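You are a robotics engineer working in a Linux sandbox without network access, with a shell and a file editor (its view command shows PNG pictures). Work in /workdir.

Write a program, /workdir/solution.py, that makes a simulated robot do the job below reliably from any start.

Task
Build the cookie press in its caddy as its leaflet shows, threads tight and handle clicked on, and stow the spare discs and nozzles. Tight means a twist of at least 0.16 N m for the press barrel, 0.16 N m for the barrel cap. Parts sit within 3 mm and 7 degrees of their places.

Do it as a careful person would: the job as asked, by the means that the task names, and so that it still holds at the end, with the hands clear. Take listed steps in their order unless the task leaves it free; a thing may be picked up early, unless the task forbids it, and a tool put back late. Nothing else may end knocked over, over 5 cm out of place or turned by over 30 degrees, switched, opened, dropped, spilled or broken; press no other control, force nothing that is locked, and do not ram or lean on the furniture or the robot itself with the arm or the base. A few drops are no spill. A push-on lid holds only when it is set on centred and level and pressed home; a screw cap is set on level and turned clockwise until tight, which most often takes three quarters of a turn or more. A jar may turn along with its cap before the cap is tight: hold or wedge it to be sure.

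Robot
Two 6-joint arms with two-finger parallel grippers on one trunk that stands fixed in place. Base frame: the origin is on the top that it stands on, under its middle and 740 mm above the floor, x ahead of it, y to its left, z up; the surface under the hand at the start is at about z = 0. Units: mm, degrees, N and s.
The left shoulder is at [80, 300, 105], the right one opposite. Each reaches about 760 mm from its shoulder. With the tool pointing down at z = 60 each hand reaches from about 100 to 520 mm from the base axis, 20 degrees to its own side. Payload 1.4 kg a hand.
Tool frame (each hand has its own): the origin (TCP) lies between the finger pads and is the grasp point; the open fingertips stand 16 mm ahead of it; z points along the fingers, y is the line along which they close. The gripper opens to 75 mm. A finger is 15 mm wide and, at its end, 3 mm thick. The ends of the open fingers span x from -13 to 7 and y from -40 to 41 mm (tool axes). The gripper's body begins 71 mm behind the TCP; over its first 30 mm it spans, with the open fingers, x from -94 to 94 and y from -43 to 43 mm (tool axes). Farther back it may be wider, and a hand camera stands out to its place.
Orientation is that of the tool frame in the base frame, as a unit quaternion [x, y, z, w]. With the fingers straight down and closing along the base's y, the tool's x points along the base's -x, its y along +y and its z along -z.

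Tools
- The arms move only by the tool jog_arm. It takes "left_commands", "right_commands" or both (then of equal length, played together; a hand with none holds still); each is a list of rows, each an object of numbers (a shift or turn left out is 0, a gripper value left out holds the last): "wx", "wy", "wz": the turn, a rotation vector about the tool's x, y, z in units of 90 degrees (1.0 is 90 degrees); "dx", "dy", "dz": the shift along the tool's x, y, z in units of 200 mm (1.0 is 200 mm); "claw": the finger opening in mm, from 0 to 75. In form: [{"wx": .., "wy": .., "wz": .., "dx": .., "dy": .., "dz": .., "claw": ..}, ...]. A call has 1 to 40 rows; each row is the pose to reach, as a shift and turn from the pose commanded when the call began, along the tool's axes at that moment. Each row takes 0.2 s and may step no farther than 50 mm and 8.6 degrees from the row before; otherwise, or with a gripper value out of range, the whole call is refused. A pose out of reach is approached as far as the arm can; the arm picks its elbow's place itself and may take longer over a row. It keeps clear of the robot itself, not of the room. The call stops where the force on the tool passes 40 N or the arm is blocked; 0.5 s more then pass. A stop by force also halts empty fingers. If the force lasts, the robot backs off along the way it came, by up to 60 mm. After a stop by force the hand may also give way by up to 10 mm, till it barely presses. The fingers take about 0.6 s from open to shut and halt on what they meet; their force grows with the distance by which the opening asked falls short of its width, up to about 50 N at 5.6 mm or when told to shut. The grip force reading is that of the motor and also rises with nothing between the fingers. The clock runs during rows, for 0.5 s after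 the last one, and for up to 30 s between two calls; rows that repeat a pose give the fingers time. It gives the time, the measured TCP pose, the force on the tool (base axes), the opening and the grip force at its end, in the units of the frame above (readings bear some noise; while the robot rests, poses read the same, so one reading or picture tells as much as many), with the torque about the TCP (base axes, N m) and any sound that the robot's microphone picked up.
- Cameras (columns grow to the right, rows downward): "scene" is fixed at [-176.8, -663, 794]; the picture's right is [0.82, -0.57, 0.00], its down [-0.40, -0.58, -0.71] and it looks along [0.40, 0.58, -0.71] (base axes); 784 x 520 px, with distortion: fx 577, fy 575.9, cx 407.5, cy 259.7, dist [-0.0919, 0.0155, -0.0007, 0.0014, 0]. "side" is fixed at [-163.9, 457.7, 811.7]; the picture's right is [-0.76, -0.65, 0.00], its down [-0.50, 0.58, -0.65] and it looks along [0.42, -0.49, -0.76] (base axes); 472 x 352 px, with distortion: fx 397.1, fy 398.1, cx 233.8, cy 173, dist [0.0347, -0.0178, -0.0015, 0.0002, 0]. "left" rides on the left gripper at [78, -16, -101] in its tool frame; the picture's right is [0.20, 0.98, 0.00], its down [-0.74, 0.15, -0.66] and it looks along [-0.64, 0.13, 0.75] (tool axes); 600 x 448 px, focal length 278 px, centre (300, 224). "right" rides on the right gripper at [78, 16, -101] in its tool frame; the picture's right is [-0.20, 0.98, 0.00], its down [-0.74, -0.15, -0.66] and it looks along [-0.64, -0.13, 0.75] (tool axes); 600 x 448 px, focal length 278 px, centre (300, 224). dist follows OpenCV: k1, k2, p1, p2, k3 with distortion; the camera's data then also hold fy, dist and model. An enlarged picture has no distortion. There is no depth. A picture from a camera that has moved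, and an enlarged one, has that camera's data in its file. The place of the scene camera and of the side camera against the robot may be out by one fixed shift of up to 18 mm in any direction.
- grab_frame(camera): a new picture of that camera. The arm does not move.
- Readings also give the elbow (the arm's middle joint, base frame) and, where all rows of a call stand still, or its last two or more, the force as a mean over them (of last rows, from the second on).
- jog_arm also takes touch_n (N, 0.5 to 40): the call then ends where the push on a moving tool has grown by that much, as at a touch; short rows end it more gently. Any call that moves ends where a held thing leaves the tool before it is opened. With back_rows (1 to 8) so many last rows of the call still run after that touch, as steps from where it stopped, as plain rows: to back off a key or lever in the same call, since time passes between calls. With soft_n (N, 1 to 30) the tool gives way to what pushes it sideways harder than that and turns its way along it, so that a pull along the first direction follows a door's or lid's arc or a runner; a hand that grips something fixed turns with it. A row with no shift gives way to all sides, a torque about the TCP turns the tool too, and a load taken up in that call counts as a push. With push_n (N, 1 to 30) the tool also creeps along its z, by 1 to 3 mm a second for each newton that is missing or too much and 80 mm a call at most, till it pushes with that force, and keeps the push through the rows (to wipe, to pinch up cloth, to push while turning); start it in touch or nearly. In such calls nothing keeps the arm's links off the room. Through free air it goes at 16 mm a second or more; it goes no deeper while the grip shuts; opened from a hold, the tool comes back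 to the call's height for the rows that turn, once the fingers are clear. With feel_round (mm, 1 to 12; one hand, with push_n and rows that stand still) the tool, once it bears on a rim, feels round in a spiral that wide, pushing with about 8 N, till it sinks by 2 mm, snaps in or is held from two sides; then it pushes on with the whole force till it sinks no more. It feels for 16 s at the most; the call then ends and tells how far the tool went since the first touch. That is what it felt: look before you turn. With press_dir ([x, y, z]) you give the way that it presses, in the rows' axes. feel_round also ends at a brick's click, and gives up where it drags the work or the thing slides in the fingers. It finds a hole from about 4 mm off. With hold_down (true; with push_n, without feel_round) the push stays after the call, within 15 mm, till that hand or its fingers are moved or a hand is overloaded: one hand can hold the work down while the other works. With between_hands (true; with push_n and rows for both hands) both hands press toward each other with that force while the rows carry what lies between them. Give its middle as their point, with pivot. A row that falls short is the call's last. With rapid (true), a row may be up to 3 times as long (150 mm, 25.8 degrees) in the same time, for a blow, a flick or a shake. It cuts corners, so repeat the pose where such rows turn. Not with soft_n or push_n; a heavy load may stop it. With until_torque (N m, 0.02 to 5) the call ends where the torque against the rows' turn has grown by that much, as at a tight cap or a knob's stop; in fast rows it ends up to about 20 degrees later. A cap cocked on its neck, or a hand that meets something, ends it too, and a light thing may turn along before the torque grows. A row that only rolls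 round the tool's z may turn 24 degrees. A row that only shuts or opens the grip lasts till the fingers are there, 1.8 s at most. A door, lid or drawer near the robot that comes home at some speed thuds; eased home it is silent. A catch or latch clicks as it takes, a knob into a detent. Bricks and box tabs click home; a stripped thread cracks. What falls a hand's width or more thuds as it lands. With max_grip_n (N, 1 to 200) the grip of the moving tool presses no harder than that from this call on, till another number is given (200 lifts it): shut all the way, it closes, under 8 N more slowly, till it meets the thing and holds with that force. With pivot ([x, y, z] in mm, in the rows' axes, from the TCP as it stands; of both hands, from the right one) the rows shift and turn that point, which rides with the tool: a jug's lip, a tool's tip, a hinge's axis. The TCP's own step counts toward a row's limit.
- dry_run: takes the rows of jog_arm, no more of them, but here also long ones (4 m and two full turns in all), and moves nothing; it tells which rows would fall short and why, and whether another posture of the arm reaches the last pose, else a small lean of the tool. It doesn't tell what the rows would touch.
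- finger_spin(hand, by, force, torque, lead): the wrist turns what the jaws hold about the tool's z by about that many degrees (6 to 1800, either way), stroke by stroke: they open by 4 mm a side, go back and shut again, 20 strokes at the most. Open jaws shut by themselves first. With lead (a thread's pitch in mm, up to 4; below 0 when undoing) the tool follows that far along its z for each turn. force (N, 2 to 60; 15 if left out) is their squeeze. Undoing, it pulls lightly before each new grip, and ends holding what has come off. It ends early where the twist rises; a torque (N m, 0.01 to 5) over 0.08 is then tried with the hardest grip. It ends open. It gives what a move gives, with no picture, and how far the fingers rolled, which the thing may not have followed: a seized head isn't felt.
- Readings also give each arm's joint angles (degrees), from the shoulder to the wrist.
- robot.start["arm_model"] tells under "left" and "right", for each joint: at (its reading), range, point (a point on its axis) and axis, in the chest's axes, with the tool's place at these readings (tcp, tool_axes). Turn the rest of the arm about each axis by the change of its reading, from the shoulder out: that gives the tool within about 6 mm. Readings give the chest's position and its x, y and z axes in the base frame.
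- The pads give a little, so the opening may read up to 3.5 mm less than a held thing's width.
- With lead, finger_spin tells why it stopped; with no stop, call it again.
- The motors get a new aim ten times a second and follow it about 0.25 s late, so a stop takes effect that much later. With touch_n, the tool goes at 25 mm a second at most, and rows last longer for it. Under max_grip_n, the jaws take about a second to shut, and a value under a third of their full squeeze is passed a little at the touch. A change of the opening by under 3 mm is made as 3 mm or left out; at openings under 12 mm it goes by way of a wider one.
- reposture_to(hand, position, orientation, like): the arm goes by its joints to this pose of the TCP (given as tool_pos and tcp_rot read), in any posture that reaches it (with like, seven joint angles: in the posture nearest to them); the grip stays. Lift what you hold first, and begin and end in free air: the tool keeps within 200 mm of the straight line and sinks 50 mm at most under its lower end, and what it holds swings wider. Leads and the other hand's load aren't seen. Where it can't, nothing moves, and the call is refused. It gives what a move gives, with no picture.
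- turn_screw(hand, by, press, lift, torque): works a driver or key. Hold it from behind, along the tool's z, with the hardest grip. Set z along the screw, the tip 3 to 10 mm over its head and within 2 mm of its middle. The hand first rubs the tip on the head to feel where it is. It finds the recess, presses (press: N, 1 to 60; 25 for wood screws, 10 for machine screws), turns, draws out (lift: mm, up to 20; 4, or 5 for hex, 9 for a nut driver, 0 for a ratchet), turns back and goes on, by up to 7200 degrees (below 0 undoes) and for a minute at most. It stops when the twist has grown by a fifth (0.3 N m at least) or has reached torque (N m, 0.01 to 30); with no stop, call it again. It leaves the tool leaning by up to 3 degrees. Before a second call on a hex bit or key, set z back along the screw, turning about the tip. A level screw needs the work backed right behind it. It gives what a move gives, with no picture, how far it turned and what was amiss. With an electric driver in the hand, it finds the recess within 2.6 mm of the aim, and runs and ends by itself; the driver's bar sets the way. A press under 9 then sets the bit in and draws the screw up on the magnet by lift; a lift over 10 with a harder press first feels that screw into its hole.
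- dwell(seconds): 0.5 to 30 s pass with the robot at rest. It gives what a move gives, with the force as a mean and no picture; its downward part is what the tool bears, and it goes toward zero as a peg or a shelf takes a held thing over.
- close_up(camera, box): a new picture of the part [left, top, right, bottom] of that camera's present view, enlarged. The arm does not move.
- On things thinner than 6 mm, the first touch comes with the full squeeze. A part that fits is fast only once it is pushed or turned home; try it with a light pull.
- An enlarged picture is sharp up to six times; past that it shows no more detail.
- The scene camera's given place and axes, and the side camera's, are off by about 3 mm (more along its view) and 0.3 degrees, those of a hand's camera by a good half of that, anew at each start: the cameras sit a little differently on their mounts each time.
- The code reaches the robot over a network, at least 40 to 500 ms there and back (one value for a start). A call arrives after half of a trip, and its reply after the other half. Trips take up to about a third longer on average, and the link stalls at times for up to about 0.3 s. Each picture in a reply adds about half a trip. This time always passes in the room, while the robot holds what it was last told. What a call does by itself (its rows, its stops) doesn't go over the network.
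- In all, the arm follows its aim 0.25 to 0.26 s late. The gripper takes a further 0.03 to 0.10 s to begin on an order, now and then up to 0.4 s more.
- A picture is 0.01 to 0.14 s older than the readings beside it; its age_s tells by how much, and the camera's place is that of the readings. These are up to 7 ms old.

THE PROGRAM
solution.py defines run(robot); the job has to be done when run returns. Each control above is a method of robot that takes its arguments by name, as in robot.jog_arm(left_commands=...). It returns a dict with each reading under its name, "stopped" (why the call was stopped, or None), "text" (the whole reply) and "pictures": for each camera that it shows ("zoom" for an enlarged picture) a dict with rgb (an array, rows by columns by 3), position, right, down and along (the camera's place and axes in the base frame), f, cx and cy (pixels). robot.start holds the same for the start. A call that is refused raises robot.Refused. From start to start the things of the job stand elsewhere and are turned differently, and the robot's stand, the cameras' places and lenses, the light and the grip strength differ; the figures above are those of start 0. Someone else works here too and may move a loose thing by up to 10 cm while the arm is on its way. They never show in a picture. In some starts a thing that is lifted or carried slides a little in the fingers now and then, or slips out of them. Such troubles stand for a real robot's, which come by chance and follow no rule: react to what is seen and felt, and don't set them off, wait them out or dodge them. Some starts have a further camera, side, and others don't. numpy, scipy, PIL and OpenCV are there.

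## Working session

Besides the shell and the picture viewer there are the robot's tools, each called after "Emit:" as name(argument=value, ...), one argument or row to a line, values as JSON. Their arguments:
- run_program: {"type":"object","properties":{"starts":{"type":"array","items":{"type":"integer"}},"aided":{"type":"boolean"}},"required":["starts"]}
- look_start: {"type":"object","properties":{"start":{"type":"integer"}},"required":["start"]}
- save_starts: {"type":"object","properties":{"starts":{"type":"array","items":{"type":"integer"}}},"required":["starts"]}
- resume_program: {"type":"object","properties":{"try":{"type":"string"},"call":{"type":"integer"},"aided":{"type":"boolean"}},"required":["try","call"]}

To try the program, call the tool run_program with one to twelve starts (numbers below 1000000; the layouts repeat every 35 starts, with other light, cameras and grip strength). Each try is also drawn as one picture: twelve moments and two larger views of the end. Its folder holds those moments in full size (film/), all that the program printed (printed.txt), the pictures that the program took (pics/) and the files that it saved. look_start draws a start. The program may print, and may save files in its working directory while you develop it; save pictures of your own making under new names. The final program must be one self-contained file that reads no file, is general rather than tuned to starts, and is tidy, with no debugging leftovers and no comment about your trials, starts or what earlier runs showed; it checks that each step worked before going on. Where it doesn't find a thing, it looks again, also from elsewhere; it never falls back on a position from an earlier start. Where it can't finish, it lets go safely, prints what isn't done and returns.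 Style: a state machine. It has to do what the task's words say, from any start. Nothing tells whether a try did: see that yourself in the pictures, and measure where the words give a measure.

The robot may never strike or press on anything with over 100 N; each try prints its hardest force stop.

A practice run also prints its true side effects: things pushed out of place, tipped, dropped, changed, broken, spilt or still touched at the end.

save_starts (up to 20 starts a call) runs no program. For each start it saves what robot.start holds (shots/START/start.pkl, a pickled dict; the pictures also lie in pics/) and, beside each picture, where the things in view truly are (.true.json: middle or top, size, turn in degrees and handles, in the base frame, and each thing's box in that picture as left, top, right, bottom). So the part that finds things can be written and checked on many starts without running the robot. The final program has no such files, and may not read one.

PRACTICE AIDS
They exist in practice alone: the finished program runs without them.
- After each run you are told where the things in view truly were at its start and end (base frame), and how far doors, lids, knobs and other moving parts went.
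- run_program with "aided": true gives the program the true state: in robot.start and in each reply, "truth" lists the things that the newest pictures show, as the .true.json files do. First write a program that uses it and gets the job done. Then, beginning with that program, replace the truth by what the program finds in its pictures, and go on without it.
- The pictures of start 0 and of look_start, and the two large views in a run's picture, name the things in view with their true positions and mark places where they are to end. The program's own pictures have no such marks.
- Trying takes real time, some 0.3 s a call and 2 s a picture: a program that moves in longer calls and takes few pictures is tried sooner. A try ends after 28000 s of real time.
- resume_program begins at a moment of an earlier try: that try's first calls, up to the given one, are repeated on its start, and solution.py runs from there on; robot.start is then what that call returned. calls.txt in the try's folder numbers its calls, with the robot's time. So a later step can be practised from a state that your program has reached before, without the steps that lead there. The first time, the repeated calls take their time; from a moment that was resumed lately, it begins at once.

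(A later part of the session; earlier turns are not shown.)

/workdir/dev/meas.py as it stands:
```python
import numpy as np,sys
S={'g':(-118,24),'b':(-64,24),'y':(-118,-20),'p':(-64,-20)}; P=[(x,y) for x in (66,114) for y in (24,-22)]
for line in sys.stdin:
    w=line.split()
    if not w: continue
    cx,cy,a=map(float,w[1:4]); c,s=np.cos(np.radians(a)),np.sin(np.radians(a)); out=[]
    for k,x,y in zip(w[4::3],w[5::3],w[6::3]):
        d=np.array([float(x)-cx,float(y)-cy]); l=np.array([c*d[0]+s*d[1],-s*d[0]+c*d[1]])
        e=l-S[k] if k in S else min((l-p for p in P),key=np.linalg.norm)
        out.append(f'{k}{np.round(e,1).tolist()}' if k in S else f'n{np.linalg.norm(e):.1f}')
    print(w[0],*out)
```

Emit:
run_program(
  starts=[619135,778106,718327,209044,792775,226511,440222,343378],
)

```text
start 619135: the program ran to its end; ended at 1141 s after 576 calls; force stops 0; side effects: none; picture: runs/051_start619135/film.png
truly, at the start (base frame, mm): cookie press caddy middle [344.0, -201.0, 14.0], turned -87.0 degrees; six-sided foot ring middle [464.0, -262.0, 14.0], turned 168.0 degrees; red pattern disc middle [349.0, 55.0, 18.0], turned -100.0 degrees; green pattern disc middle [437.0, 7.0, 26.0], turned -100.0 degrees; blue pattern disc middle [403.0, 74.0, 26.0], turned -100.0 degrees; yellow pattern disc middle [393.0, 15.0, 26.0], turned -100.0 degrees; purple pattern disc middle [448.0, 66.0, 26.0], turned -100.0 degrees; plunger middle [269.0, -458.0, 80.0], turned 69.0 degrees; icing nozzle middle [237.0, -42.0, 20.0], turned 82.0 degrees; icing nozzle middle [191.0, -205.0, 20.0], turned -14.0 degrees; icing nozzle middle [210.0, 181.0, 20.0], turned 155.0 degrees; icing nozzle middle [441.0, 173.0, 20.0], turned -61.0 degrees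; press barrel middle [388.0, -489.0, 25.0], turned 48.0 degrees; barrel cap middle [66.0, -468.0, 9.0], turned -145.0 degrees; plunger handle middle [234.0, -353.0, 14.0], turned -137.0 degrees; square post middle [370.0, 370.0, 93.0], turned -90.0 degrees
truly, at the end (base frame, mm): cookie press caddy middle [344.0, -201.0, 14.0], turned -87.0 degrees; six-sided foot ring middle [344.0, -201.0, 28.0], turned -88.0 degrees; red pattern disc middle [344.0, -201.0, 41.0], turned -32.0 degrees; green pattern disc middle [361.0, -81.0, 34.0], turned -88.0 degrees; blue pattern disc middle [365.0, -137.0, 34.0], turned -87.0 degrees; yellow pattern disc middle [317.0, -83.0, 34.0], turned -86.0 degrees; purple pattern disc middle [320.0, -136.0, 34.0], turned -87.0 degrees; plunger middle [344.0, -200.0, 123.0], turned 123.0 degrees; icing nozzle middle [326.0, -268.0, 34.0], turned 39.0 degrees; icing nozzle middle [372.0, -266.0, 34.0], turned -19.0 degrees; icing nozzle middle [329.0, -316.0, 34.0], turned 79.0 degrees; icing nozzle middle [375.0, -313.0, 34.0], turned -100.0 degrees; press barrel middle [344.0, -201.0, 95.0], turned -148.0 degrees; barrel cap middle [344.0, -201.0, 155.0], turned -3.0 degrees; plunger handle middle [344.0, -200.0, 205.0], turned -68.0 degrees; square post middle [370.0, 370.0, 93.0], turned -90.0 degrees
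The press is built and the spare parts are stowed.

start 778106: the program ran to its end; ended at 1307 s after 657 calls; force stops 0; side effects: none; picture: runs/051_start778106/film.png
truly, at the start (base frame, mm): cookie press caddy middle [343.0, 63.0, 14.0], turned 1.0 degrees; six-sided foot ring middle [376.0, 227.0, 14.0], turned 42.0 degrees; red pattern disc middle [334.0, 416.0, 18.0], turned -93.0 degrees; green pattern disc middle [427.0, 379.0, 26.0], turned -93.0 degrees; blue pattern disc middle [386.0, 441.0, 26.0], turned -93.0 degrees; yellow pattern disc middle [382.0, 381.0, 26.0], turned -93.0 degrees; purple pattern disc middle [431.0, 439.0, 26.0], turned -93.0 degrees; plunger middle [235.0, -62.0, 80.0], turned -11.0 degrees; icing nozzle middle [259.0, 415.0, 20.0], turned 65.0 degrees; icing nozzle middle [259.0, 244.0, 20.0], turned 99.0 degrees; icing nozzle middle [468.0, 260.0, 20.0], turned -16.0 degrees; icing nozzle middle [390.0, 153.0, 20.0], turned -38.0 degrees; press barrel middle [134.0, -119.0, 25.0], turned 125.0 degrees; barrel cap middle [430.0, -222.0, 9.0], turned 164.0 degrees; plunger handle middle [394.0, -53.0, 14.0], turned -148.0 degrees; disc drainer middle [379.0, 413.0, 10.0], turned -93.0 degrees
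truly, at the end (base frame, mm): cookie press caddy middle [343.0, 63.0, 14.0], turned 1.0 degrees; six-sided foot ring middle [343.0, 63.0, 28.0], turned -1.0 degrees; red pattern disc middle [343.0, 63.0, 41.0], turned -151.0 degrees; green pattern disc middle [223.0, 85.0, 34.0], turned -179.0 degrees; blue pattern disc middle [279.0, 87.0, 34.0], turned -179.0 degrees; yellow pattern disc middle [223.0, 42.0, 34.0], turned -179.0 degrees; purple pattern disc middle [278.0, 43.0, 34.0], turned -179.0 degrees; plunger middle [342.0, 63.0, 123.0], turned 7.0 degrees; icing nozzle middle [457.0, 41.0, 34.0], turned -10.0 degrees; icing nozzle middle [456.0, 88.0, 34.0], turned -164.0 degrees; icing nozzle middle [409.0, 41.0, 34.0], turned -21.0 degrees; icing nozzle middle [408.0, 87.0, 34.0], turned -6.0 degrees; press barrel middle [343.0, 63.0, 95.0], turned 145.0 degrees; barrel cap middle [343.0, 63.0, 155.0], turned -144.0 degrees; plunger handle middle [342.0, 63.0, 205.0], turned -147.0 degrees; pot ring middle [273.0, -488.0, 9.0], turned -90.0 degrees
Setback: the fingers did not get round the barrel part
The press is built and the spare parts are stowed.

start 718327: the program ran to its end; ended at 1305 s after 605 calls; force stops 0; side effects: none; picture: runs/051_start718327/film.png
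truly, at the start (base frame, mm): cookie press caddy middle [233.0, -56.0, 14.0], turned -88.0 degrees; six-sided foot ring middle [100.0, -158.0, 14.0], turned -88.0 degrees; red pattern disc middle [316.0, 210.0, 18.0], turned -105.0 degrees; green pattern disc middle [400.0, 156.0, 26.0], turned -105.0 degrees; blue pattern disc middle [371.0, 225.0, 26.0], turned -105.0 degrees; yellow pattern disc middle [356.0, 167.0, 26.0], turned -105.0 degrees; purple pattern disc middle [415.0, 214.0, 26.0], turned -105.0 degrees; plunger middle [377.0, -289.0, 80.0], turned -137.0 degrees; icing nozzle middle [230.0, 235.0, 20.0], turned -139.0 degrees; icing nozzle middle [42.0, 113.0, 20.0], turned 130.0 degrees; icing nozzle middle [120.0, -16.0, 20.0], turned -141.0 degrees; icing nozzle middle [418.0, 26.0, 20.0], turned 39.0 degrees; press barrel middle [365.0, -121.0, 25.0], turned 131.0 degrees; barrel cap middle [181.0, -301.0, 9.0], turned -144.0 degrees; plunger handle middle [347.0, -429.0, 14.0], turned 179.0 degrees; disc drainer middle [359.0, 199.0, 10.0], turned -105.0 degrees
truly, at the end (base frame, mm): cookie press caddy middle [233.0, -56.0, 14.0], turned -88.0 degrees; six-sided foot ring middle [232.0, -56.0, 28.0], turned -149.0 degrees; red pattern disc middle [232.0, -56.0, 41.0], turned -148.0 degrees; green pattern disc middle [252.0, 61.0, 34.0], turned -87.0 degrees; blue pattern disc middle [254.0, 11.0, 34.0], turned 93.0 degrees; yellow pattern disc middle [208.0, 59.0, 34.0], turned 93.0 degrees; purple pattern disc middle [211.0, 5.0, 34.0], turned 93.0 degrees; plunger middle [232.0, -57.0, 123.0], turned -80.0 degrees; icing nozzle middle [261.0, -170.0, 34.0], turned -86.0 degrees; icing nozzle middle [214.0, -123.0, 34.0], turned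 169.0 degrees; icing nozzle middle [259.0, -121.0, 34.0], turned 177.0 degrees; icing nozzle middle [215.0, -171.0, 34.0], turned -101.0 degrees; press barrel middle [232.0, -56.0, 95.0], turned -158.0 degrees; barrel cap middle [232.0, -56.0, 155.0], turned -39.0 degrees; plunger handle middle [232.0, -57.0, 205.0], turned -95.0 degrees; square post middle [320.0, 520.0, 93.0], turned -90.0 degrees
Setback: the left arm has no free way
Setback: there is no way to take the nozzle part to its place
Setback: there is no way to take the nozzle part to its place
Setback: there is no way to take the nozzle part to its place
Setback: there is no way to take the nozzle part to its place
Setback: there is no way to take the nozzle part to its place
The press is built and the spare parts are stowed.

start 209044: the program ran to its end; ended at 1337 s after 697 calls; force stops 0; side effects: none; picture: runs/051_start209044/film.png
truly, at the start (base frame, mm): cookie press caddy middle [309.0, -403.0, 14.0], turned -90.0 degrees; six-sided foot ring middle [187.0, -552.0, 14.0], turned 161.0 degrees; red pattern disc middle [263.0, -105.0, 18.0], turned -114.0 degrees; green pattern disc middle [337.0, -172.0, 26.0], turned -114.0 degrees; blue pattern disc middle [320.0, -99.0, 26.0], turned -114.0 degrees; yellow pattern disc middle [296.0, -154.0, 26.0], turned -114.0 degrees; purple pattern disc middle [361.0, -117.0, 26.0], turned -114.0 degrees; plunger middle [443.0, -668.0, 80.0], turned 87.0 degrees; icing nozzle middle [423.0, 3.0, 20.0], turned 159.0 degrees; icing nozzle middle [587.0, -98.0, 20.0], turned -49.0 degrees; icing nozzle middle [146.0, -84.0, 20.0], turned -115.0 degrees; icing nozzle middle [424.0, -458.0, 20.0], turned -35.0 degrees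; press barrel middle [32.0, -642.0, 25.0], turned 118.0 degrees; barrel cap middle [221.0, -704.0, 9.0], turned 53.0 degrees; plunger handle middle [362.0, -690.0, 14.0], turned -62.0 degrees; square post middle [370.0, 170.0, 93.0], turned -90.0 degrees
truly, at the end (base frame, mm): cookie press caddy middle [309.0, -403.0, 14.0], turned -90.0 degrees; six-sided foot ring middle [309.0, -403.0, 28.0], turned -151.0 degrees; red pattern disc middle [309.0, -403.0, 41.0], turned -177.0 degrees; green pattern disc middle [333.0, -286.0, 34.0], turned -90.0 degrees; blue pattern disc middle [334.0, -337.0, 34.0], turned 90.0 degrees; yellow pattern disc middle [288.0, -287.0, 34.0], turned -89.0 degrees; purple pattern disc middle [288.0, -341.0, 34.0], turned -89.0 degrees; plunger middle [308.0, -403.0, 123.0], turned 110.0 degrees; icing nozzle middle [333.0, -518.0, 34.0], turned -164.0 degrees; icing nozzle middle [287.0, -470.0, 34.0], turned -102.0 degrees; icing nozzle middle [333.0, -470.0, 34.0], turned -147.0 degrees; icing nozzle middle [287.0, -517.0, 34.0], turned -136.0 degrees; press barrel middle [309.0, -403.0, 95.0], turned 75.0 degrees; barrel cap middle [309.0, -403.0, 155.0], turned 99.0 degrees; plunger handle middle [308.0, -403.0, 205.0], turned -40.0 degrees; square post middle [370.0, 170.0, 93.0], turned -90.0 degrees
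Setback: there is no way to take the blue part to its place
Setback: the nozzle part is not where it was
Setback: the nozzle part is not where it was
Setback: the nozzle part is not where it was
Setback: the nozzle part is not where it was
The press is built and the spare parts are stowed.

start 792775: the program ran to its end; ended at 1142 s after 582 calls; force stops 0; side effects: none; picture: runs/051_start792775/film.png
truly, at the start (base frame, mm): cookie press caddy middle [228.0, 85.0, 14.0], turned 13.0 degrees; six-sided foot ring middle [177.0, -229.0, 14.0], turned 171.0 degrees; red pattern disc middle [323.0, 308.0, 18.0], turned -84.0 degrees; green pattern disc middle [420.0, 286.0, 26.0], turned -84.0 degrees; blue pattern disc middle [370.0, 341.0, 26.0], turned -84.0 degrees; yellow pattern disc middle [376.0, 282.0, 26.0], turned -84.0 degrees; purple pattern disc middle [415.0, 346.0, 26.0], turned -84.0 degrees; plunger middle [364.0, -407.0, 80.0], turned -26.0 degrees; icing nozzle middle [558.0, 261.0, 20.0], turned -167.0 degrees; icing nozzle middle [226.0, 481.0, 20.0], turned -87.0 degrees; icing nozzle middle [194.0, 275.0, 20.0], turned 117.0 degrees; icing nozzle middle [225.0, 228.0, 20.0], turned -77.0 degrees; press barrel middle [459.0, -281.0, 25.0], turned 139.0 degrees; barrel cap middle [295.0, -138.0, 9.0], turned -131.0 degrees; plunger handle middle [282.0, -330.0, 14.0], turned 98.0 degrees; disc drainer middle [368.0, 313.0, 10.0], turned -84.0 degrees
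truly, at the end (base frame, mm): cookie press caddy middle [228.0, 85.0, 14.0], turned 13.0 degrees; six-sided foot ring middle [228.0, 85.0, 28.0], turned 72.0 degrees; red pattern disc middle [228.0, 85.0, 41.0], turned -140.0 degrees; green pattern disc middle [107.0, 82.0, 34.0], turned -167.0 degrees; blue pattern disc middle [161.0, 94.0, 34.0], turned -167.0 degrees; yellow pattern disc middle [117.0, 39.0, 34.0], turned -167.0 degrees; purple pattern disc middle [169.0, 51.0, 34.0], turned -167.0 degrees; plunger middle [228.0, 85.0, 123.0], turned 120.0 degrees; icing nozzle middle [334.0, 134.0, 34.0], turned -163.0 degrees; icing nozzle middle [345.0, 89.0, 34.0], turned -170.0 degrees; icing nozzle middle [297.0, 79.0, 34.0], turned 51.0 degrees; icing nozzle middle [287.0, 123.0, 34.0], turned -97.0 degrees; press barrel middle [228.0, 85.0, 95.0], turned -13.0 degrees; barrel cap middle [228.0, 85.0, 155.0], turned -130.0 degrees; plunger handle middle [228.0, 85.0, 205.0], turned -168.0 degrees; disc drainer middle [368.0, 313.0, 10.0], turned -85.0 degrees
Setback: there is no way to take the nozzle part to its place
Setback: there is no way to take the nozzle part to its place
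The press is built and the spare parts are stowed.

start 226511: the program ran to its end; ended at 1301 s after 624 calls; force stops 0; side effects: none; picture: runs/051_start226511/film.png
truly, at the start (base frame, mm): cookie press caddy middle [327.0, -127.0, 14.0], turned -5.0 degrees; six-sided foot ring middle [196.0, -295.0, 14.0], turned -56.0 degrees; red pattern disc middle [344.0, 157.0, 18.0], turned -101.0 degrees; green pattern disc middle [432.0, 108.0, 26.0], turned -101.0 degrees; blue pattern disc middle [399.0, 176.0, 26.0], turned -101.0 degrees; yellow pattern disc middle [387.0, 117.0, 26.0], turned -101.0 degrees; purple pattern disc middle [443.0, 167.0, 26.0], turned -101.0 degrees; plunger middle [290.0, -236.0, 80.0], turned 44.0 degrees; icing nozzle middle [282.0, 310.0, 20.0], turned 117.0 degrees; icing nozzle middle [324.0, 19.0, 20.0], turned 152.0 degrees; icing nozzle middle [123.0, 32.0, 20.0], turned 60.0 degrees; icing nozzle middle [271.0, 375.0, 20.0], turned -108.0 degrees; press barrel middle [346.0, -371.0, 25.0], turned -82.0 degrees; barrel cap middle [217.0, 86.0, 9.0], turned -106.0 degrees; plunger handle middle [235.0, -21.0, 14.0], turned 10.0 degrees; disc drainer middle [389.0, 149.0, 10.0], turned -101.0 degrees
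truly, at the end (base frame, mm): cookie press caddy middle [327.0, -127.0, 14.0], turned -5.0 degrees; six-sided foot ring middle [327.0, -127.0, 28.0], turned -6.0 degrees; red pattern disc middle [326.0, -127.0, 41.0], turned -128.0 degrees; green pattern disc middle [209.0, -92.0, 34.0], turned 175.0 degrees; blue pattern disc middle [266.0, -97.0, 34.0], turned 176.0 degrees; yellow pattern disc middle [206.0, -135.0, 34.0], turned 176.0 degrees; purple pattern disc middle [261.0, -140.0, 34.0], turned 176.0 degrees; plunger middle [326.0, -127.0, 123.0], turned 62.0 degrees; icing nozzle middle [442.0, -114.0, 34.0], turned 51.0 degrees; icing nozzle middle [394.0, -109.0, 34.0], turned 153.0 degrees; icing nozzle middle [390.0, -155.0, 34.0], turned 7.0 degrees; icing nozzle middle [438.0, -159.0, 34.0], turned 141.0 degrees; press barrel middle [327.0, -127.0, 95.0], turned -29.0 degrees; barrel cap middle [327.0, -127.0, 155.0], turned -133.0 degrees; plunger handle middle [326.0, -127.0, 205.0], turned -7.0 degrees; drilled rail middle [350.0, 490.0, 12.0], turned 0.0 degrees
Setback: the red part is not in its place
Setback: the barrel part is not where it was
The press is built and the spare parts are stowed.

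start 440222: the program ran to its end; ended at 793 s after 363 calls; force stops 0; side effects: none; picture: runs/051_start440222/film.png
truly, at the start (base frame, mm): cookie press caddy middle [304.0, -513.0, 14.0], turned -85.0 degrees; six-sided foot ring middle [109.0, -835.0, 14.0], turned -91.0 degrees; red pattern disc middle [213.0, -232.0, 18.0], turned -109.0 degrees; green pattern disc middle [292.0, -293.0, 26.0], turned -109.0 degrees; blue pattern disc middle [269.0, -222.0, 26.0], turned -109.0 degrees; yellow pattern disc middle [250.0, -278.0, 26.0], turned -109.0 degrees; purple pattern disc middle [312.0, -236.0, 26.0], turned -109.0 degrees; plunger middle [503.0, -798.0, 80.0], turned 14.0 degrees; icing nozzle middle [386.0, -202.0, 20.0], turned 171.0 degrees; icing nozzle middle [426.0, -182.0, 20.0], turned -6.0 degrees; icing nozzle middle [441.0, -298.0, 20.0], turned 148.0 degrees; icing nozzle middle [163.0, -471.0, 20.0], turned 164.0 degrees; press barrel middle [93.0, -585.0, 25.0], turned 115.0 degrees; barrel cap middle [426.0, -492.0, 9.0], turned -26.0 degrees; plunger handle middle [410.0, -611.0, 14.0], turned -56.0 degrees; slate base middle [330.0, 300.0, 20.0], turned -90.0 degrees
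truly, at the end (base frame, mm): cookie press caddy middle [304.0, -513.0, 14.0], turned -85.0 degrees; six-sided foot ring middle [109.0, -835.0, 14.0], turned -91.0 degrees; red pattern disc middle [212.0, -232.0, 18.0], turned -109.0 degrees; green pattern disc middle [318.0, -391.0, 34.0], turned 95.0 degrees; blue pattern disc middle [322.0, -445.0, 34.0], turned 95.0 degrees; yellow pattern disc middle [274.0, -396.0, 34.0], turned 95.0 degrees; purple pattern disc middle [279.0, -449.0, 34.0], turned 95.0 degrees; plunger middle [503.0, -798.0, 80.0], turned 14.0 degrees; icing nozzle middle [337.0, -625.0, 34.0], turned 163.0 degrees; icing nozzle middle [291.0, -629.0, 34.0], turned -72.0 degrees; icing nozzle middle [287.0, -581.0, 34.0], turned 59.0 degrees; icing nozzle middle [333.0, -576.0, 34.0], turned -172.0 degrees; press barrel middle [93.0, -585.0, 25.0], turned 115.0 degrees; barrel cap middle [426.0, -492.0, 9.0], turned -26.0 degrees; plunger handle middle [410.0, -611.0, 14.0], turned -56.0 degrees; slate base middle [330.0, 300.0, 20.0], turned -90.0 degrees
  r = _umath_linalg.det(a, signature=signature)
Setback: SVD did not converge
Setback: there is no way to take the ring part to its place
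Setback: there is no way to take the ring part to its place
Setback: there is no way to take the ring part to its place
Setback: there is no way to take the ring part to its place
Setback: there is no way to take the ring part to its place
Setback: there is no way to take the ring part to its place
Setback: there is no way to take the ring part to its place
Setback: there is no way to take the ring part to its place
Setback: there is no way to take the ring part to its place
Setback: there is no way to take the ring part to its place
Setback: there is no way to take the ring part to its place
Setback: there is no way to take the ring part to its place
Setback: there is no way to take the ring part to its place
Setback: there is no way to take the ring part to its place
Setback: there is no way to take the ring part to its place
Setback: there is no way to take the ring part to its place
Setback: there is no way to take the ring part to its place
Setback: the right arm has no free way
Not done: ring, red, barrel, plunger, cap, handle

start 343378: the program ran to its end; ended at 1223 s after 616 calls; force stops 0; side effects: none; picture: runs/051_start343378/film.png
truly, at the start (base frame, mm): cookie press caddy middle [309.0, -103.0, 14.0], turned -94.0 degrees; six-sided foot ring middle [444.0, -101.0, 14.0], turned 84.0 degrees; red pattern disc middle [329.0, 141.0, 18.0], turned -94.0 degrees; green pattern disc middle [422.0, 104.0, 26.0], turned -94.0 degrees; blue pattern disc middle [380.0, 167.0, 26.0], turned -94.0 degrees; yellow pattern disc middle [377.0, 107.0, 26.0], turned -94.0 degrees; purple pattern disc middle [425.0, 164.0, 26.0], turned -94.0 degrees; plunger middle [136.0, -353.0, 80.0], turned -140.0 degrees; icing nozzle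 middle [400.0, 272.0, 20.0], turned 156.0 degrees; icing nozzle middle [191.0, 139.0, 20.0], turned 112.0 degrees; icing nozzle middle [181.0, -56.0, 20.0], turned 15.0 degrees; icing nozzle middle [257.0, 169.0, 20.0], turned -34.0 degrees; press barrel middle [350.0, -359.0, 25.0], turned 131.0 degrees; barrel cap middle [239.0, -337.0, 9.0], turned -108.0 degrees; plunger handle middle [476.0, -381.0, 14.0], turned 0.0 degrees; drilled rail middle [350.0, 390.0, 12.0], turned 0.0 degrees
truly, at the end (base frame, mm): cookie press caddy middle [309.0, -103.0, 14.0], turned -94.0 degrees; six-sided foot ring middle [309.0, -103.0, 28.0], turned 25.0 degrees; red pattern disc middle [309.0, -103.0, 41.0], turned -126.0 degrees; green pattern disc middle [340.0, 11.0, 34.0], turned -93.0 degrees; blue pattern disc middle [337.0, -43.0, 34.0], turned -94.0 degrees; yellow pattern disc middle [297.0, 14.0, 34.0], turned -94.0 degrees; purple pattern disc middle [294.0, -38.0, 34.0], turned 87.0 degrees; plunger middle [308.0, -103.0, 123.0], turned -64.0 degrees; icing nozzle middle [278.0, -215.0, 34.0], turned 84.0 degrees; icing nozzle middle [282.0, -167.0, 34.0], turned -76.0 degrees; icing nozzle middle [328.0, -171.0, 34.0], turned -23.0 degrees; icing nozzle middle [324.0, -219.0, 34.0], turned -84.0 degrees; press barrel middle [309.0, -103.0, 95.0], turned 161.0 degrees; barrel cap middle [309.0, -103.0, 155.0], turned -29.0 degrees; plunger handle middle [308.0, -103.0, 205.0], turned 44.0 degrees; square post middle [370.0, 470.0, 93.0], turned -90.0 degrees
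Setback: the caddy is not to be seen
Setback: there is no way to take the nozzle part to its place
The press is built and the spare parts are stowed.
```

View /workdir/runs/051_start440222/film.png

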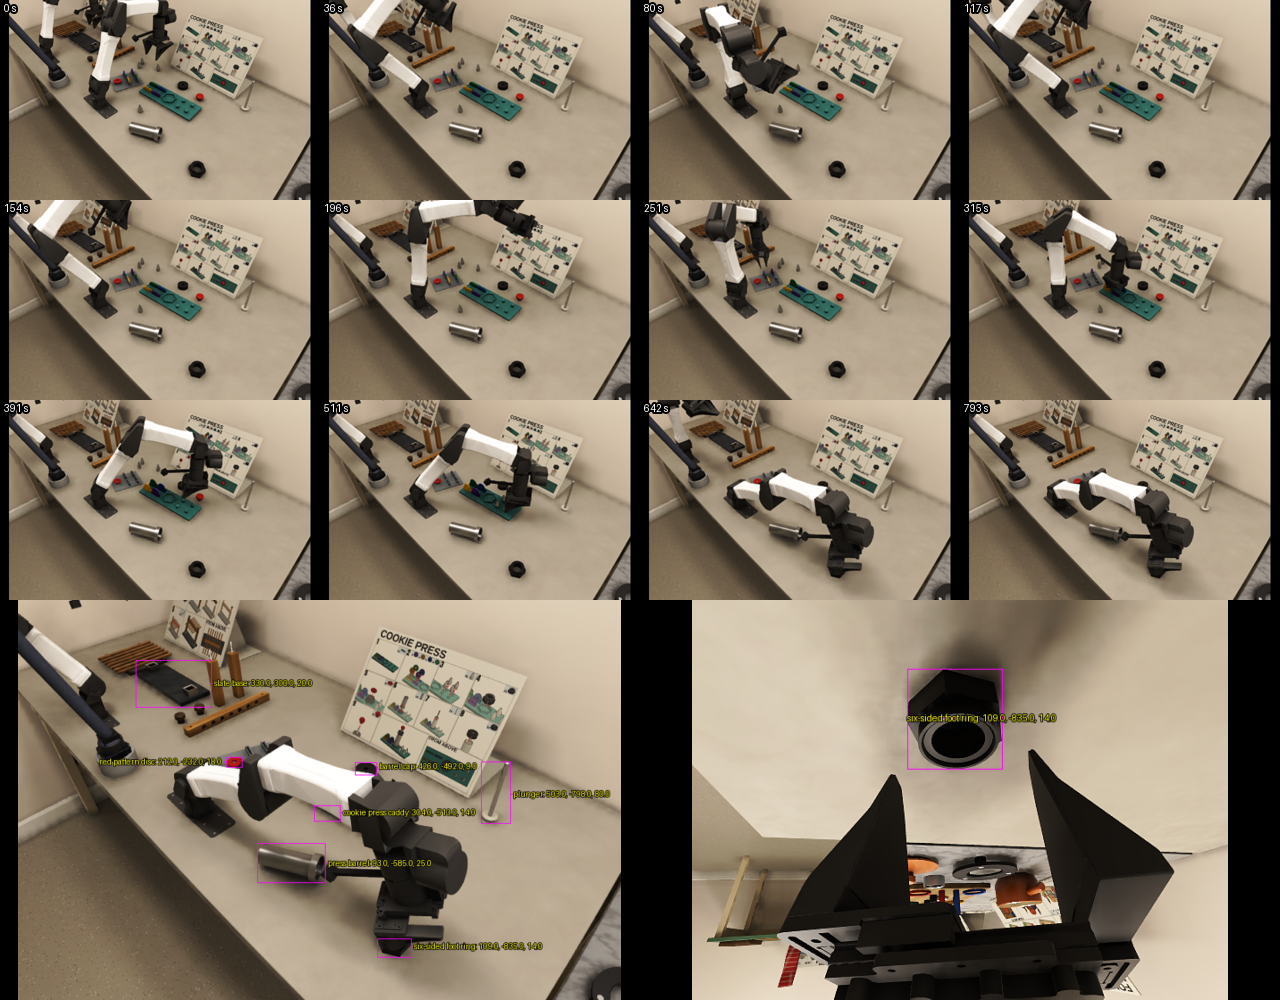

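```bash
cd /workdir; python dev/meas.py <<E
619135 344 -201 -87 g 361 -81 b 365 -137 y 317 -83 p 320 -136 n 326 -268 n 372 -266 n 329 -316 n 375 -313
778106 343 63 1 g 223 85 b 279 87 y 223 42 p 278 43 n 457 41 n 456 88 n 409 41 n 408 87
718327 233 -56 -88 g 252 61 b 254 11 y 208 59 p 211 5 n 261 -170 n 214 -123 n 259 -121 n 215 -171
209044 309 -403 -90 g 333 -286 b 334 -337 y 288 -287 p 288 -341 n 333 -518 n 287 -470 n 333 -470 n 287 -517
792775 228 85 13 g 107 82 b 161 94 y 117 39 p 169 51 n 334 134 n 345 89 n 297 79 n 287 123
226511 327 -127 -5 g 209 -92 b 266 -97 y 206 -135 p 261 -140 n 442 -114 n 394 -109 n 390 -155 n 438 -159
440222 304 -513 -85 g 318 -391 b 322 -445 y 274 -396 p 279 -449 n 337 -625 n 291 -629 n 287 -581 n 333 -576
343378 309 -103 -94 g 340 11 b 337 -43 y 297 14 p 294 -38 n 278 -215 n 282 -167 n 328 -171 n 324 -219
E
ls runs/051_start440222 | head; ls runs/051_start440222/pics | wc -l; tail -60 runs/051_start440222/calls.txt | cut -c1-200; ls src dev; wc -l src/*; ls runs | grep -E "04[0-9]_" | tail -40
```

```text
619135 g[-0.9, -0.7] b[1.2, 0.3] y[-1.3, -0.8] p[-2.2, -0.6] n0.5 n0.7 n1.0 n1.2
778106 g[-1.6, 0.1] b[0.4, 1.1] y[-2.3, 1.1] p[-1.3, 1.1] n2.0 n1.1 n1.2 n1.3
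718327 g[1.7, -0.9] b[-2.2, -0.7] y[2.2, -1.0] p[2.3, 0.1] n0.9 n0.7 n0.3 n0.3
209044 g[1.0, 0.0] b[-2.0, 1.0] y[2.0, -1.0] p[2.0, -1.0] n1.0 n1.0 n1.0 n0.0
792775 g[-0.6, 0.3] b[0.7, -0.2] y[-0.5, 0.1] p[-1.1, 0.1] n0.3 n1.0 n0.6 n0.2
226511 g[-2.6, 0.6] b[0.6, 0.6] y[-1.8, 1.5] p[-0.6, 1.3] n1.2 n0.9 n0.9 n0.7
440222 g[-2.3, 0.6] b[-2.2, -0.1] y[-1.2, 0.3] p[-1.9, 0.7] n1.0 n1.1 n0.9 n0.9
343378 g[2.1, -1.0] b[2.2, -0.3] y[2.1, -0.1] p[0.2, 0.5] n1.1 n0.5 n0.6 n1.2
calls.txt
film
film.png
pics
printed.txt
solution.py
220
304 575.5 s grab_frame
305 581.0 s jog_arm
306 581.1 s grab_frame
307 588.0 s jog_arm
308 588.0 s grab_frame
309 596.2 s jog_arm
310 596.3 s grab_frame
311 607.6 s jog_arm
312 607.6 s grab_frame
313 615.5 s jog_arm
314 615.5 s grab_frame
315 625.7 s jog_arm
316 625.8 s grab_frame
317 633.5 s jog_arm
318 633.6 s grab_frame
319 641.8 s jog_arm
320 641.9 s grab_frame
321 653.0 s jog_arm
322 653.1 s grab_frame
323 656.6 s jog_arm
324 656.6 s grab_frame
325 662.7 s jog_arm
326 662.7 s grab_frame
327 665.0 s jog_arm
328 665.0 s grab_frame
329 673.5 s jog_arm
330 673.6 s grab_frame
331 684.7 s jog_arm
332 684.8 s grab_frame
333 694.7 s jog_arm
334 694.8 s grab_frame
335 698.0 s jog_arm
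336 698.1 s grab_frame
337 704.2 s jog_arm
338 704.3 s grab_frame
339 712.9 s jog_arm
340 713.0 s grab_frame
341 717.3 s jog_arm
342 717.4 s grab_frame
343 723.9 s jog_arm
344 724.0 s grab_frame
345 729.2 s jog_arm
346 729.2 s grab_frame
347 737.7 s jog_arm
348 737.8 s grab_frame
349 748.9 s jog_arm
350 749.0 s grab_frame
351 758.9 s jog_arm
352 759.0 s grab_frame
353 762.3 s jog_arm
354 762.3 s grab_frame
355 768.5 s jog_arm
356 768.6 s grab_frame
357 777.2 s jog_arm
358 777.2 s grab_frame
359 781.8 s jog_arm
360 781.8 s grab_frame
361 788.3 s jog_arm
362 788.3 s grab_frame
363 793.1 s jog_arm
dev:
a.txt
b.txt
base.py
cad.py
cal.py
cal2.py
cal3.py
ck.py
dims.py
dm.py
e1.py
e1_022_start19.pkl
e1_022_start4.pkl
e1b.py
e2.py
e3.py
e4.py
e5.py
ends050.png
fake.py
final.sh
inj1.py
inj2.py
kin.py
lay.py
lay.txt
ld.py
lg.sh
m.png
m0.png
m1.png
m2.png
m27.png
m3.png
m6.png
m8.png
meas.py
mk.sh
mont.py
n1.py
n10.py
n11.py
n2.py
n3.py
n9.py
nostow.py
nz.py
o0.txt
o1.py
o1.txt
o2.py
o2.txt
o3.py
o4.py
o5.py
o6.py
ok.py
parts.py
pnp.pkl
pnp.py
proto.py
q1.py
q2.py
q3.py
r1.py
r2.py
r3.py
r4.py
r5.py
resume.txt
rs.py
s1.py
s2.py
s3.py
s4.py
s5.py
s6.py
s7.py
s8.py
s9.py
self2.pkl
self3.npz
selfc.py
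slides.py
sol.py
sp.py
sp2.py
st.py
t.py
t1.py
t2.py
t3.py
t4.py
t5.py
t6.py
t_dr.py
t_fi.py
t_k.py
t_plan.py
t_sp.py
t_sw.py
trace.py
u1.py
until.py
until.txt
util.py
vis.py
vis0.py
x1.py
x2.py
x3.py
x4.py
x5.py
x6.py
x7.py
x8.py
x9.py

src:
a_geom.py
b_vision.py
c_shapes.py
d_arm.py
e_world.py
f_plan.py
g_sight.py
h_job.py
    89 src/a_geom.py
   395 src/b_vision.py
   147 src/c_shapes.py
   307 src/d_arm.py
   315 src/e_world.py
   140 src/f_plan.py
   259 src/g_sight.py
   666 src/h_job.py
  2318 total
044_start33960
044_start534707
044_start744990
044_start748483
044_start849247
044_start890623
044_start964471
045_start130533
045_start180582
045_start283486
045_start427089
045_start437382
045_start538670
045_start60181
045_start624318
046_start80
047_start117659
047_start15742
047_start235573
047_start249264
047_start286676
047_start468820
047_start658935
047_start839293
048_start183715
048_start209542
048_start321261
048_start447369
048_start83198
048_start874511
048_start878918
048_start914902
049_start145993
049_start152364
049_start159849
049_start2740
049_start510867
049_start6801
049_start708826
049_start709385
```

```bash
cd /workdir; cat src/f_plan.py; cat dev/mk.sh dev/final.sh; cat dev/trace.py; cat dev/ck.py
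```

```text
# ---------------------------------------------------------------- planning a transfer

Stance = namedtuple('Stance', 'cost place rise')
Transfer = namedtuple('Transfer', 'cost arm grip source target final')


def wide_opening(grip):
    return min(max(grip.width + 24, 40 if grip.width > 5 else 26), 75)


def loose_opening(grip):
    return grip.width + 11


def raised(pose, rise):
    return shift(z=rise) @ pose


def swung(pose, centre, angle):
    """The pose, turned about the vertical through a point."""
    return shift(*centre) @ turn(Z, angle) @ shift(*-centre) @ pose


def likenesses(thing, pose):
    """The poses in which the thing looks and sits the same."""
    poses = pose @ turn(Z, thing.kind.spins)
    return np.concatenate([poses, poses @ FLIP]) if thing.kind.shape.low[Z] < 0 else poses


def stances(world, arm, thing, pose, grips, opening, lift):
    """For each numbered grip the best way to hold the thing at that pose, coming and going straight down and up."""
    places = likenesses(thing, pose)
    obstacles = world.obstacles([thing]) + [(thing.shape, pose)]
    top = carry(pose, thing.kind.skin)[:, Z].max()
    found = {}
    for number, grip in grips.items():
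        tools = places @ grip.pose
        rises = np.maximum(top + 16 - carry(tools, [[-6.5, 0, 16], [7, 0, 16]])[..., Z].min(1), lift)
        angles = arm.solve(raised(tools[:, None], rises[:, None] * [0, 0.3, 0.65, 1]))
        room = joint_room(angles).min(1)
        slant = angle_between(tools[:, :3, Z], np.array([0, 0, -1]))
        for barred in arm.barred:
            room[length(angles - barred).min(1) < 3] = 0
        able = np.flatnonzero((room > 2) & (slant < 75) & (np.ptp(angles, axis=1).max(1) < 70))
        if not len(able):
            continue
        able = able[::1 + int(len(able) / (17 + 10 * world.daring))]
        gap = world.clearance(arm, angles[able].reshape(-1, 6), opening(grip), obstacles).reshape(-1, 4)
        if grip.width < 5:
            gap[:, 0] = np.minimum(gap[:, 0], world.room(arm, angles[able, 0], grip.width, obstacles[:-1]))
        cost = (4 * np.maximum(7 - room[able], 0) + 5 * np.maximum(3 - gap[:, 0], 0)
                + 0.5 * np.maximum(12 - gap[:, 3], 0) + 0.15 * slant[able]
                + np.abs(angles[able, 0] - [0, 10, 0, 0, 90, 0]) @ [0.03, 0.12, 0, 0, 0.1, 0.04])
        for trouble in arm.troubles:
            cost += 30 * np.exp(-(length(angles[able] - trouble).min(1) / 20) ** 2)
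        cost[gap.min(1) < 0] = np.inf
        if np.isfinite(cost.min()):
            best = able[cost.argmin()]
            found[number] = Stance(cost.min(), places[best], rises[best])
    return found


def swing_range(world, arm, thing, tool, centre, opening):
    """How far the hand can swing either way about the vertical through the centre."""
    turns = np.arange(-100, 101, 5)
    angles = arm.solve(swung(tool, centre, turns))
    free = joint_room(angles) > 4
    free[free] = world.clearance(arm, angles[free], opening, world.obstacles([thing])) > 0 if free.any() else []
    return turns[(turns < 0) & ~free].max(initial=-105) + 5, turns[(turns > 0) & ~free].min(initial=105) - 5


def free_spots(world, thing, near):
    """Open places on the table, those on the way between the near points first."""
    others = world.obstacles([thing])
    ys = [pose[Y, 3] for _, pose in world.obstacles()]
    spots = grid(np.arange(130, 480, 35.0), np.arange(min(ys) - 40, max(ys) + 40, 35.0), [8.0])
    gap = np.min([world.furniture.distance(spots + [0, 0, 25]) - 25]
                 + [shape.distance(carry(invert(pose), spots)) for shape, pose in others], 0) - thing.shape.high[X]
    reach = np.min([np.abs(length(spots[:, :2] - [60, arm.side * 300]) - 300) for arm in world.arms], 0)
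    cost = sum(length(spots - point) for point in near) + 5 * np.maximum(80 - gap, 0) + reach
    return spots[gap > 30][np.argsort(cost[gap > 30])]


def stops_for(world, thing, goal):
    """Poses on the table where the thing could be set down on its way: upright first, then lying too."""
    spots = free_spots(world, thing, [thing.middle, goal[:3, 3]])
    upright, *lying = thing.kind.rests + thing.kind.falls
    for spot in spots[:12]:
        yield shift(*spot[:2]) @ upright
    for number, spot in enumerate(spots[:90:2]):
        for rest in [upright] + lying:
            pose = turn(Z, 137.0 * number) @ rest
            pose = shift(*spot[:2] - carry(pose, [thing.shape.middle])[0, :2]) @ pose
            skin = carry(pose, thing.kind.skin)
            if all(shape.distance(carry(invert(at), skin)).min() > 25 for shape, at in world.obstacles([thing])):
                yield pose


def plan_transfer(world, thing, step, goal, held=None):
    """The next move of the thing: to its goal, or to a stop where it can be taken anew.

    For a thing in a hand, held is the grip that the hand has on it.
    """
    grips = dict(enumerate(thing.kind.grips + ([held] if held else [])))

    def holds(pose, some, opening, rise):
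        return {(arm, number): stance for arm in world.arms
                for number, stance in stances(world, arm, thing, pose, some, opening, rise).items()}

    if held:
        sources = {(thing.base, len(grips) - 1): Stance(0.0, thing.pose, 0.0)}
    else:
        sources = holds(thing.pose, grips, wide_opening, max(step.lift, 40) if thing.root.name == 'caddy' else 40)
    fitting = {number: grip for number, grip in grips.items() if step.leans[0] <= grip.lean <= step.leans[1]}
    onward = {}
    for (arm, number), stance in holds(goal, fitting, loose_opening, step.lift).items():
        grip = grips[number]
        cost = stance.cost + grip.cost + step.awkwardness(world, arm, thing, stance.place @ grip.pose, grip)
        if np.isfinite(cost):
            onward[arm, number] = cost, stance, True
    stops, poses, best, patience = [], stops_for(world, thing, goal), None, 8
    while sources and onward and patience:
        for stop in stops + stops:
            rest = min([stance.cost + onward[hold][0] for hold, stance in stop.items()
                        if hold in onward and grips[hold[1]] is not held], default=np.inf)
            for hold, stance in stop.items():
                cost = stance.cost + grips[hold[1]].cost + 50 + rest
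                if cost < onward.get(hold, [np.inf])[0]:
                    onward[hold] = cost, stance, False
        best = min((Transfer(stance.cost + onward[hold][0] + 20 * (thing.seer not in (None, hold[0])), hold[0],
                             grips[hold[1]], stance, *onward[hold][1:])
                    for hold, stance in sources.items() if hold in onward), key=lambda plan: plan.cost, default=None)
        pose = next(poses, None)
        if pose is None or (best and best.final and best.cost < 90):
            break
        stops.append(holds(pose, grips, wide_opening, 40))
        patience -= best is not None
    return best


#!/bin/bash
# mk.sh [extra dev files] -> solution.py ; always refreshes dev/sol.py (library only)
cd /workdir; cat src/*.py > dev/sol.py
cat dev/sol.py > solution.py; for f in "$@"; do cat dev/$f >> solution.py; done
#!/bin/bash
# final.sh -> clean solution.py
cd /workdir; cat src/*.py | grep -v -E '^\s*trace\(' > solution.py
python -m py_compile solution.py && grep -n 'trace(' solution.py; wc -l solution.py

import time
from PIL import Image
np.set_printoptions(suppress=True,linewidth=200,precision=1)
NAMES={'cookie press caddy':'caddy','six-sided foot ring':'ring','plunger':'plunger','icing nozzle':'nozzle','press barrel':'barrel','barrel cap':'cap','plunger handle':'handle','disc drainer':'drainer',**{c+' pattern disc':c for c in('red',*SLOTS)}}
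class T: n=0; log=None; robot=None; job=None; C=None; t0=time.time(); saved=0
def say(*a):
    print(T.robot.n,*a,file=T.log,flush=True)
def shot(tag,v,sh,pose,scene):
    im=(255*(np.clip(v.rgb,0,255)/255)**0.7).astype(np.uint8)
    P,n,e=outline(sh,pose,v,scene)
    if len(P):
        uv,n=v.trace(pose,P,n)
        for p,ok in zip(uv,nearest_edges(v,uv,n,e,0.8)[1]>0.5): cv2.circle(im,tuple((p*8).round().astype(int)),8,(0,255,0) if ok else (255,0,255),-1,cv2.LINE_AA,3)
    cv2.putText(im,f'{T.n} {tag}',(5,18),0,0.6,(0,0,255),2); Image.fromarray(im).save(f'd{T.n:03d}.jpg',quality=85); T.n+=1
def versus(thing,pose):
    tr=getattr(T.robot,'truth',None) or []; job=T.job
    for t in tr:
        if NAMES.get(t['name'])=='caddy': T.C=shift(*t['centre'][:2])@turn(Z,t['yaw'])
    if T.C is None or not job.caddy.known: return ''
    D=job.caddy.pose@invert(T.C); m=carry(pose,[thing.shape.middle])[0]
    c=[(m-carry(D,[t['centre']])[0],t) for t in tr if NAMES.get(t['name'])==thing.name]
    if not c: return 'no truth'
    d,t=min(c,key=lambda x:length(x[0])); return f"err {d} tilt {t['tilt']} incaddy {carry(invert(T.C),[t['centre']])[0]}"
def dump(kind,thing,v,fit,k):
    job=T.job; pic=dict(T.robot.zoom); pic['rgb']=cv2.imencode('.png',pic['rgb'])[1]
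    arm=min(job.arms,key=lambda a:length((a.tool()@a.lens)[:3,3]-v.eye))
    pickle.dump(dict(kind=kind,name=thing.name,pic=pic,cam=v.pose,fit=tuple(fit),tool=arm.tool(),opening=arm.opening,truth=T.robot.truth,C=T.C,seat=k.get('seat'),
      things=[(t.name,t.pose if t.known else None,t is thing,t.base.name if t.base else None) for t in job.world.things]),open(f'd{T.n:03d}.pkl','wb'))
def trace(kind,*a,**k):
    if kind=='state':
        job,state=a; T.job=job; say('==',state.__name__,job.step.name,f"t={(T.robot.last or T.robot.start).get('time_s')} real={time.time()-T.t0:.0f}")
        if state.__name__=='approach': p=job.plan; say('   plan',job.thing.name,p.arm.name,'lean',p.grip.lean,'final' if p.final else f'stop {p.target.place[:3,3]}',round(p.cost),'from',p.source.place[:3,3])
        if state.__name__ in('choose','take_stock') and T.robot.n>T.saved and KEEP: T.saved=T.robot.n; slim(job); save_state(job,T.robot,state.__name__+'_'+job.step.name)
    elif kind=='trouble':
        if not isinstance(a[0],Setback): import traceback; say('!! EXC',traceback.format_exc())
    elif kind=='grasp':
        job=a[0]; say('   grasp',job.arm.opening,twist_between(job.tool,job.arm.tool()))
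    elif kind=='down':
        job=a[0]; say('   down',a[1],twist_between(job.tool,job.arm.tool()),np.array(job.arm.reading[job.arm.name+'_ft_force']),job.arm.reading.get('heard') or '')
    elif kind=='stroke':
        job=a[0]; say('   stroke',np.round(a[1:]),'z',round(job.height(),1),'Tz',round(job.arm.reading[job.arm.name+'_torque'][2],2),(job.arm.reading['stopped'] or '')[-30:],job.arm.reading.get('heard') or '')
    else:
        thing,v,sh,fit=a; job=T.job; scene=k.get('scene') or job.world.scene([thing])
        extra=f"score {k['score']:.2f} at {fit.pose[:3,3]}" if 'score' in k else f"off {twist_between(k['seat'],fit.pose)}" if 'seat' in k else f"moved {twist_between(thing.pose,fit.pose)[:3 if kind=='approach' else 6]}"
        say(f'   [{T.n}]',kind,thing.name,f'm={fit.match:.2f}',extra,versus(thing,fit.pose) if thing.name not in('caddy','drainer') else ''); dump(kind,thing,v,fit,k); shot(kind+' '+thing.name,v,sh,fit.pose,scene)
_print=print
def print(*a,**k):
    if 'file' not in k and T.log:
        say('!!',*a)
        if str(a[0]).startswith('CHECK'): return
        r=T.robot.last or {}
        if r.get('stopped'): say('!! stopped:',r['stopped'],r.get('heard'))
        for key in r:
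            if 'out of reach' in key: say('!! short:',str(r[key])[:160])
    _print(*a,**k)
def slim(job):
    for L in job.survey.lookouts.values():
        for k in('rgb','tones','hues','lattice_rays'): L.view.__dict__.pop(k,None)
    F=job.world.furniture; F.field=np.minimum(F.field,150)
KEEP=True; RESUME=None; UNTIL=None
def run(robot):
    T.robot=robot=Counting(robot); T.log=open('log.txt','w'); say('clock',time.strftime('%H:%M:%S'))
    if RESUME:
        job=load_state(RESUME,robot); T.saved=robot.n; state=getattr(job,RESUME.split('ck_')[1].split('_',1)[1].rstrip('*').rsplit('_',1)[0])
    else: job=Job(robot); state=job.wake
    if UNTIL: UNTIL(job)
    try: job.run(state); job.report()
    except Exception:
        import traceback; say(traceback.format_exc()); raise
    import resource; say('clock',time.strftime('%H:%M:%S'),'rss',resource.getrusage(resource.RUSAGE_SELF).ru_maxrss//1000)
import pickle, io, glob
class Counting:
    def __init__(s,robot,n=0): s._r=robot; s.n=n; s.start=robot.start; s.Refused=robot.Refused; s.last=None
    def __getattr__(s,k):
        f=getattr(s._r,k)
        def g(**kw):
            s.n+=1; s.last=f(**kw)
            if 'zoom' in (s.last.get('pictures') or {}): s.zoom=s.last['pictures']['zoom']; s.truth=s.last.get('truth')
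            return s.last
        return g
def _ids():
    d={id(k):('kind',n) for n,k in KINDS.items()}; d.update({id(k.shape):('shape',n) for n,k in KINDS.items()}); return d
def save_state(obj,robot,tag):
    ids=_ids()
    class Pk(pickle.Pickler):
        def persistent_id(s,o):
            if isinstance(o,Counting): return ('robot',0)
            if isinstance(o,type) and globals().get(o.__name__) is o and o.__module__==Arm.__module__: return ('cls',o.__name__)
            if isinstance(o,np.ndarray) and o.dtype==np.float32 and o.ndim==2 and o.shape[1]==3 and len(o)>100000: return ('places',0)
            return ids.get(id(o))
    import gzip
    with gzip.open(f'ck_{robot.n}_{tag}.pkl','wb',compresslevel=1) as f: Pk(f).dump(obj)
    print('CHECKPOINT',tag,'call',robot.n)
def load_state(path,robot):
    class Un(pickle.Unpickler):
        def persistent_load(s,p):
            if p[0]=='places': return Furniture().places
            return robot if p[0]=='robot' else globals()[p[1]] if p[0]=='cls' else KINDS[p[1]] if p[0]=='kind' else KINDS[p[1]].shape
    import gzip
    path=glob.glob(path)[0]
    if robot is not None: robot.n=int(path.split('ck_')[1].split('_')[0])
    return Un(gzip.open(path,'rb')).load()
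```

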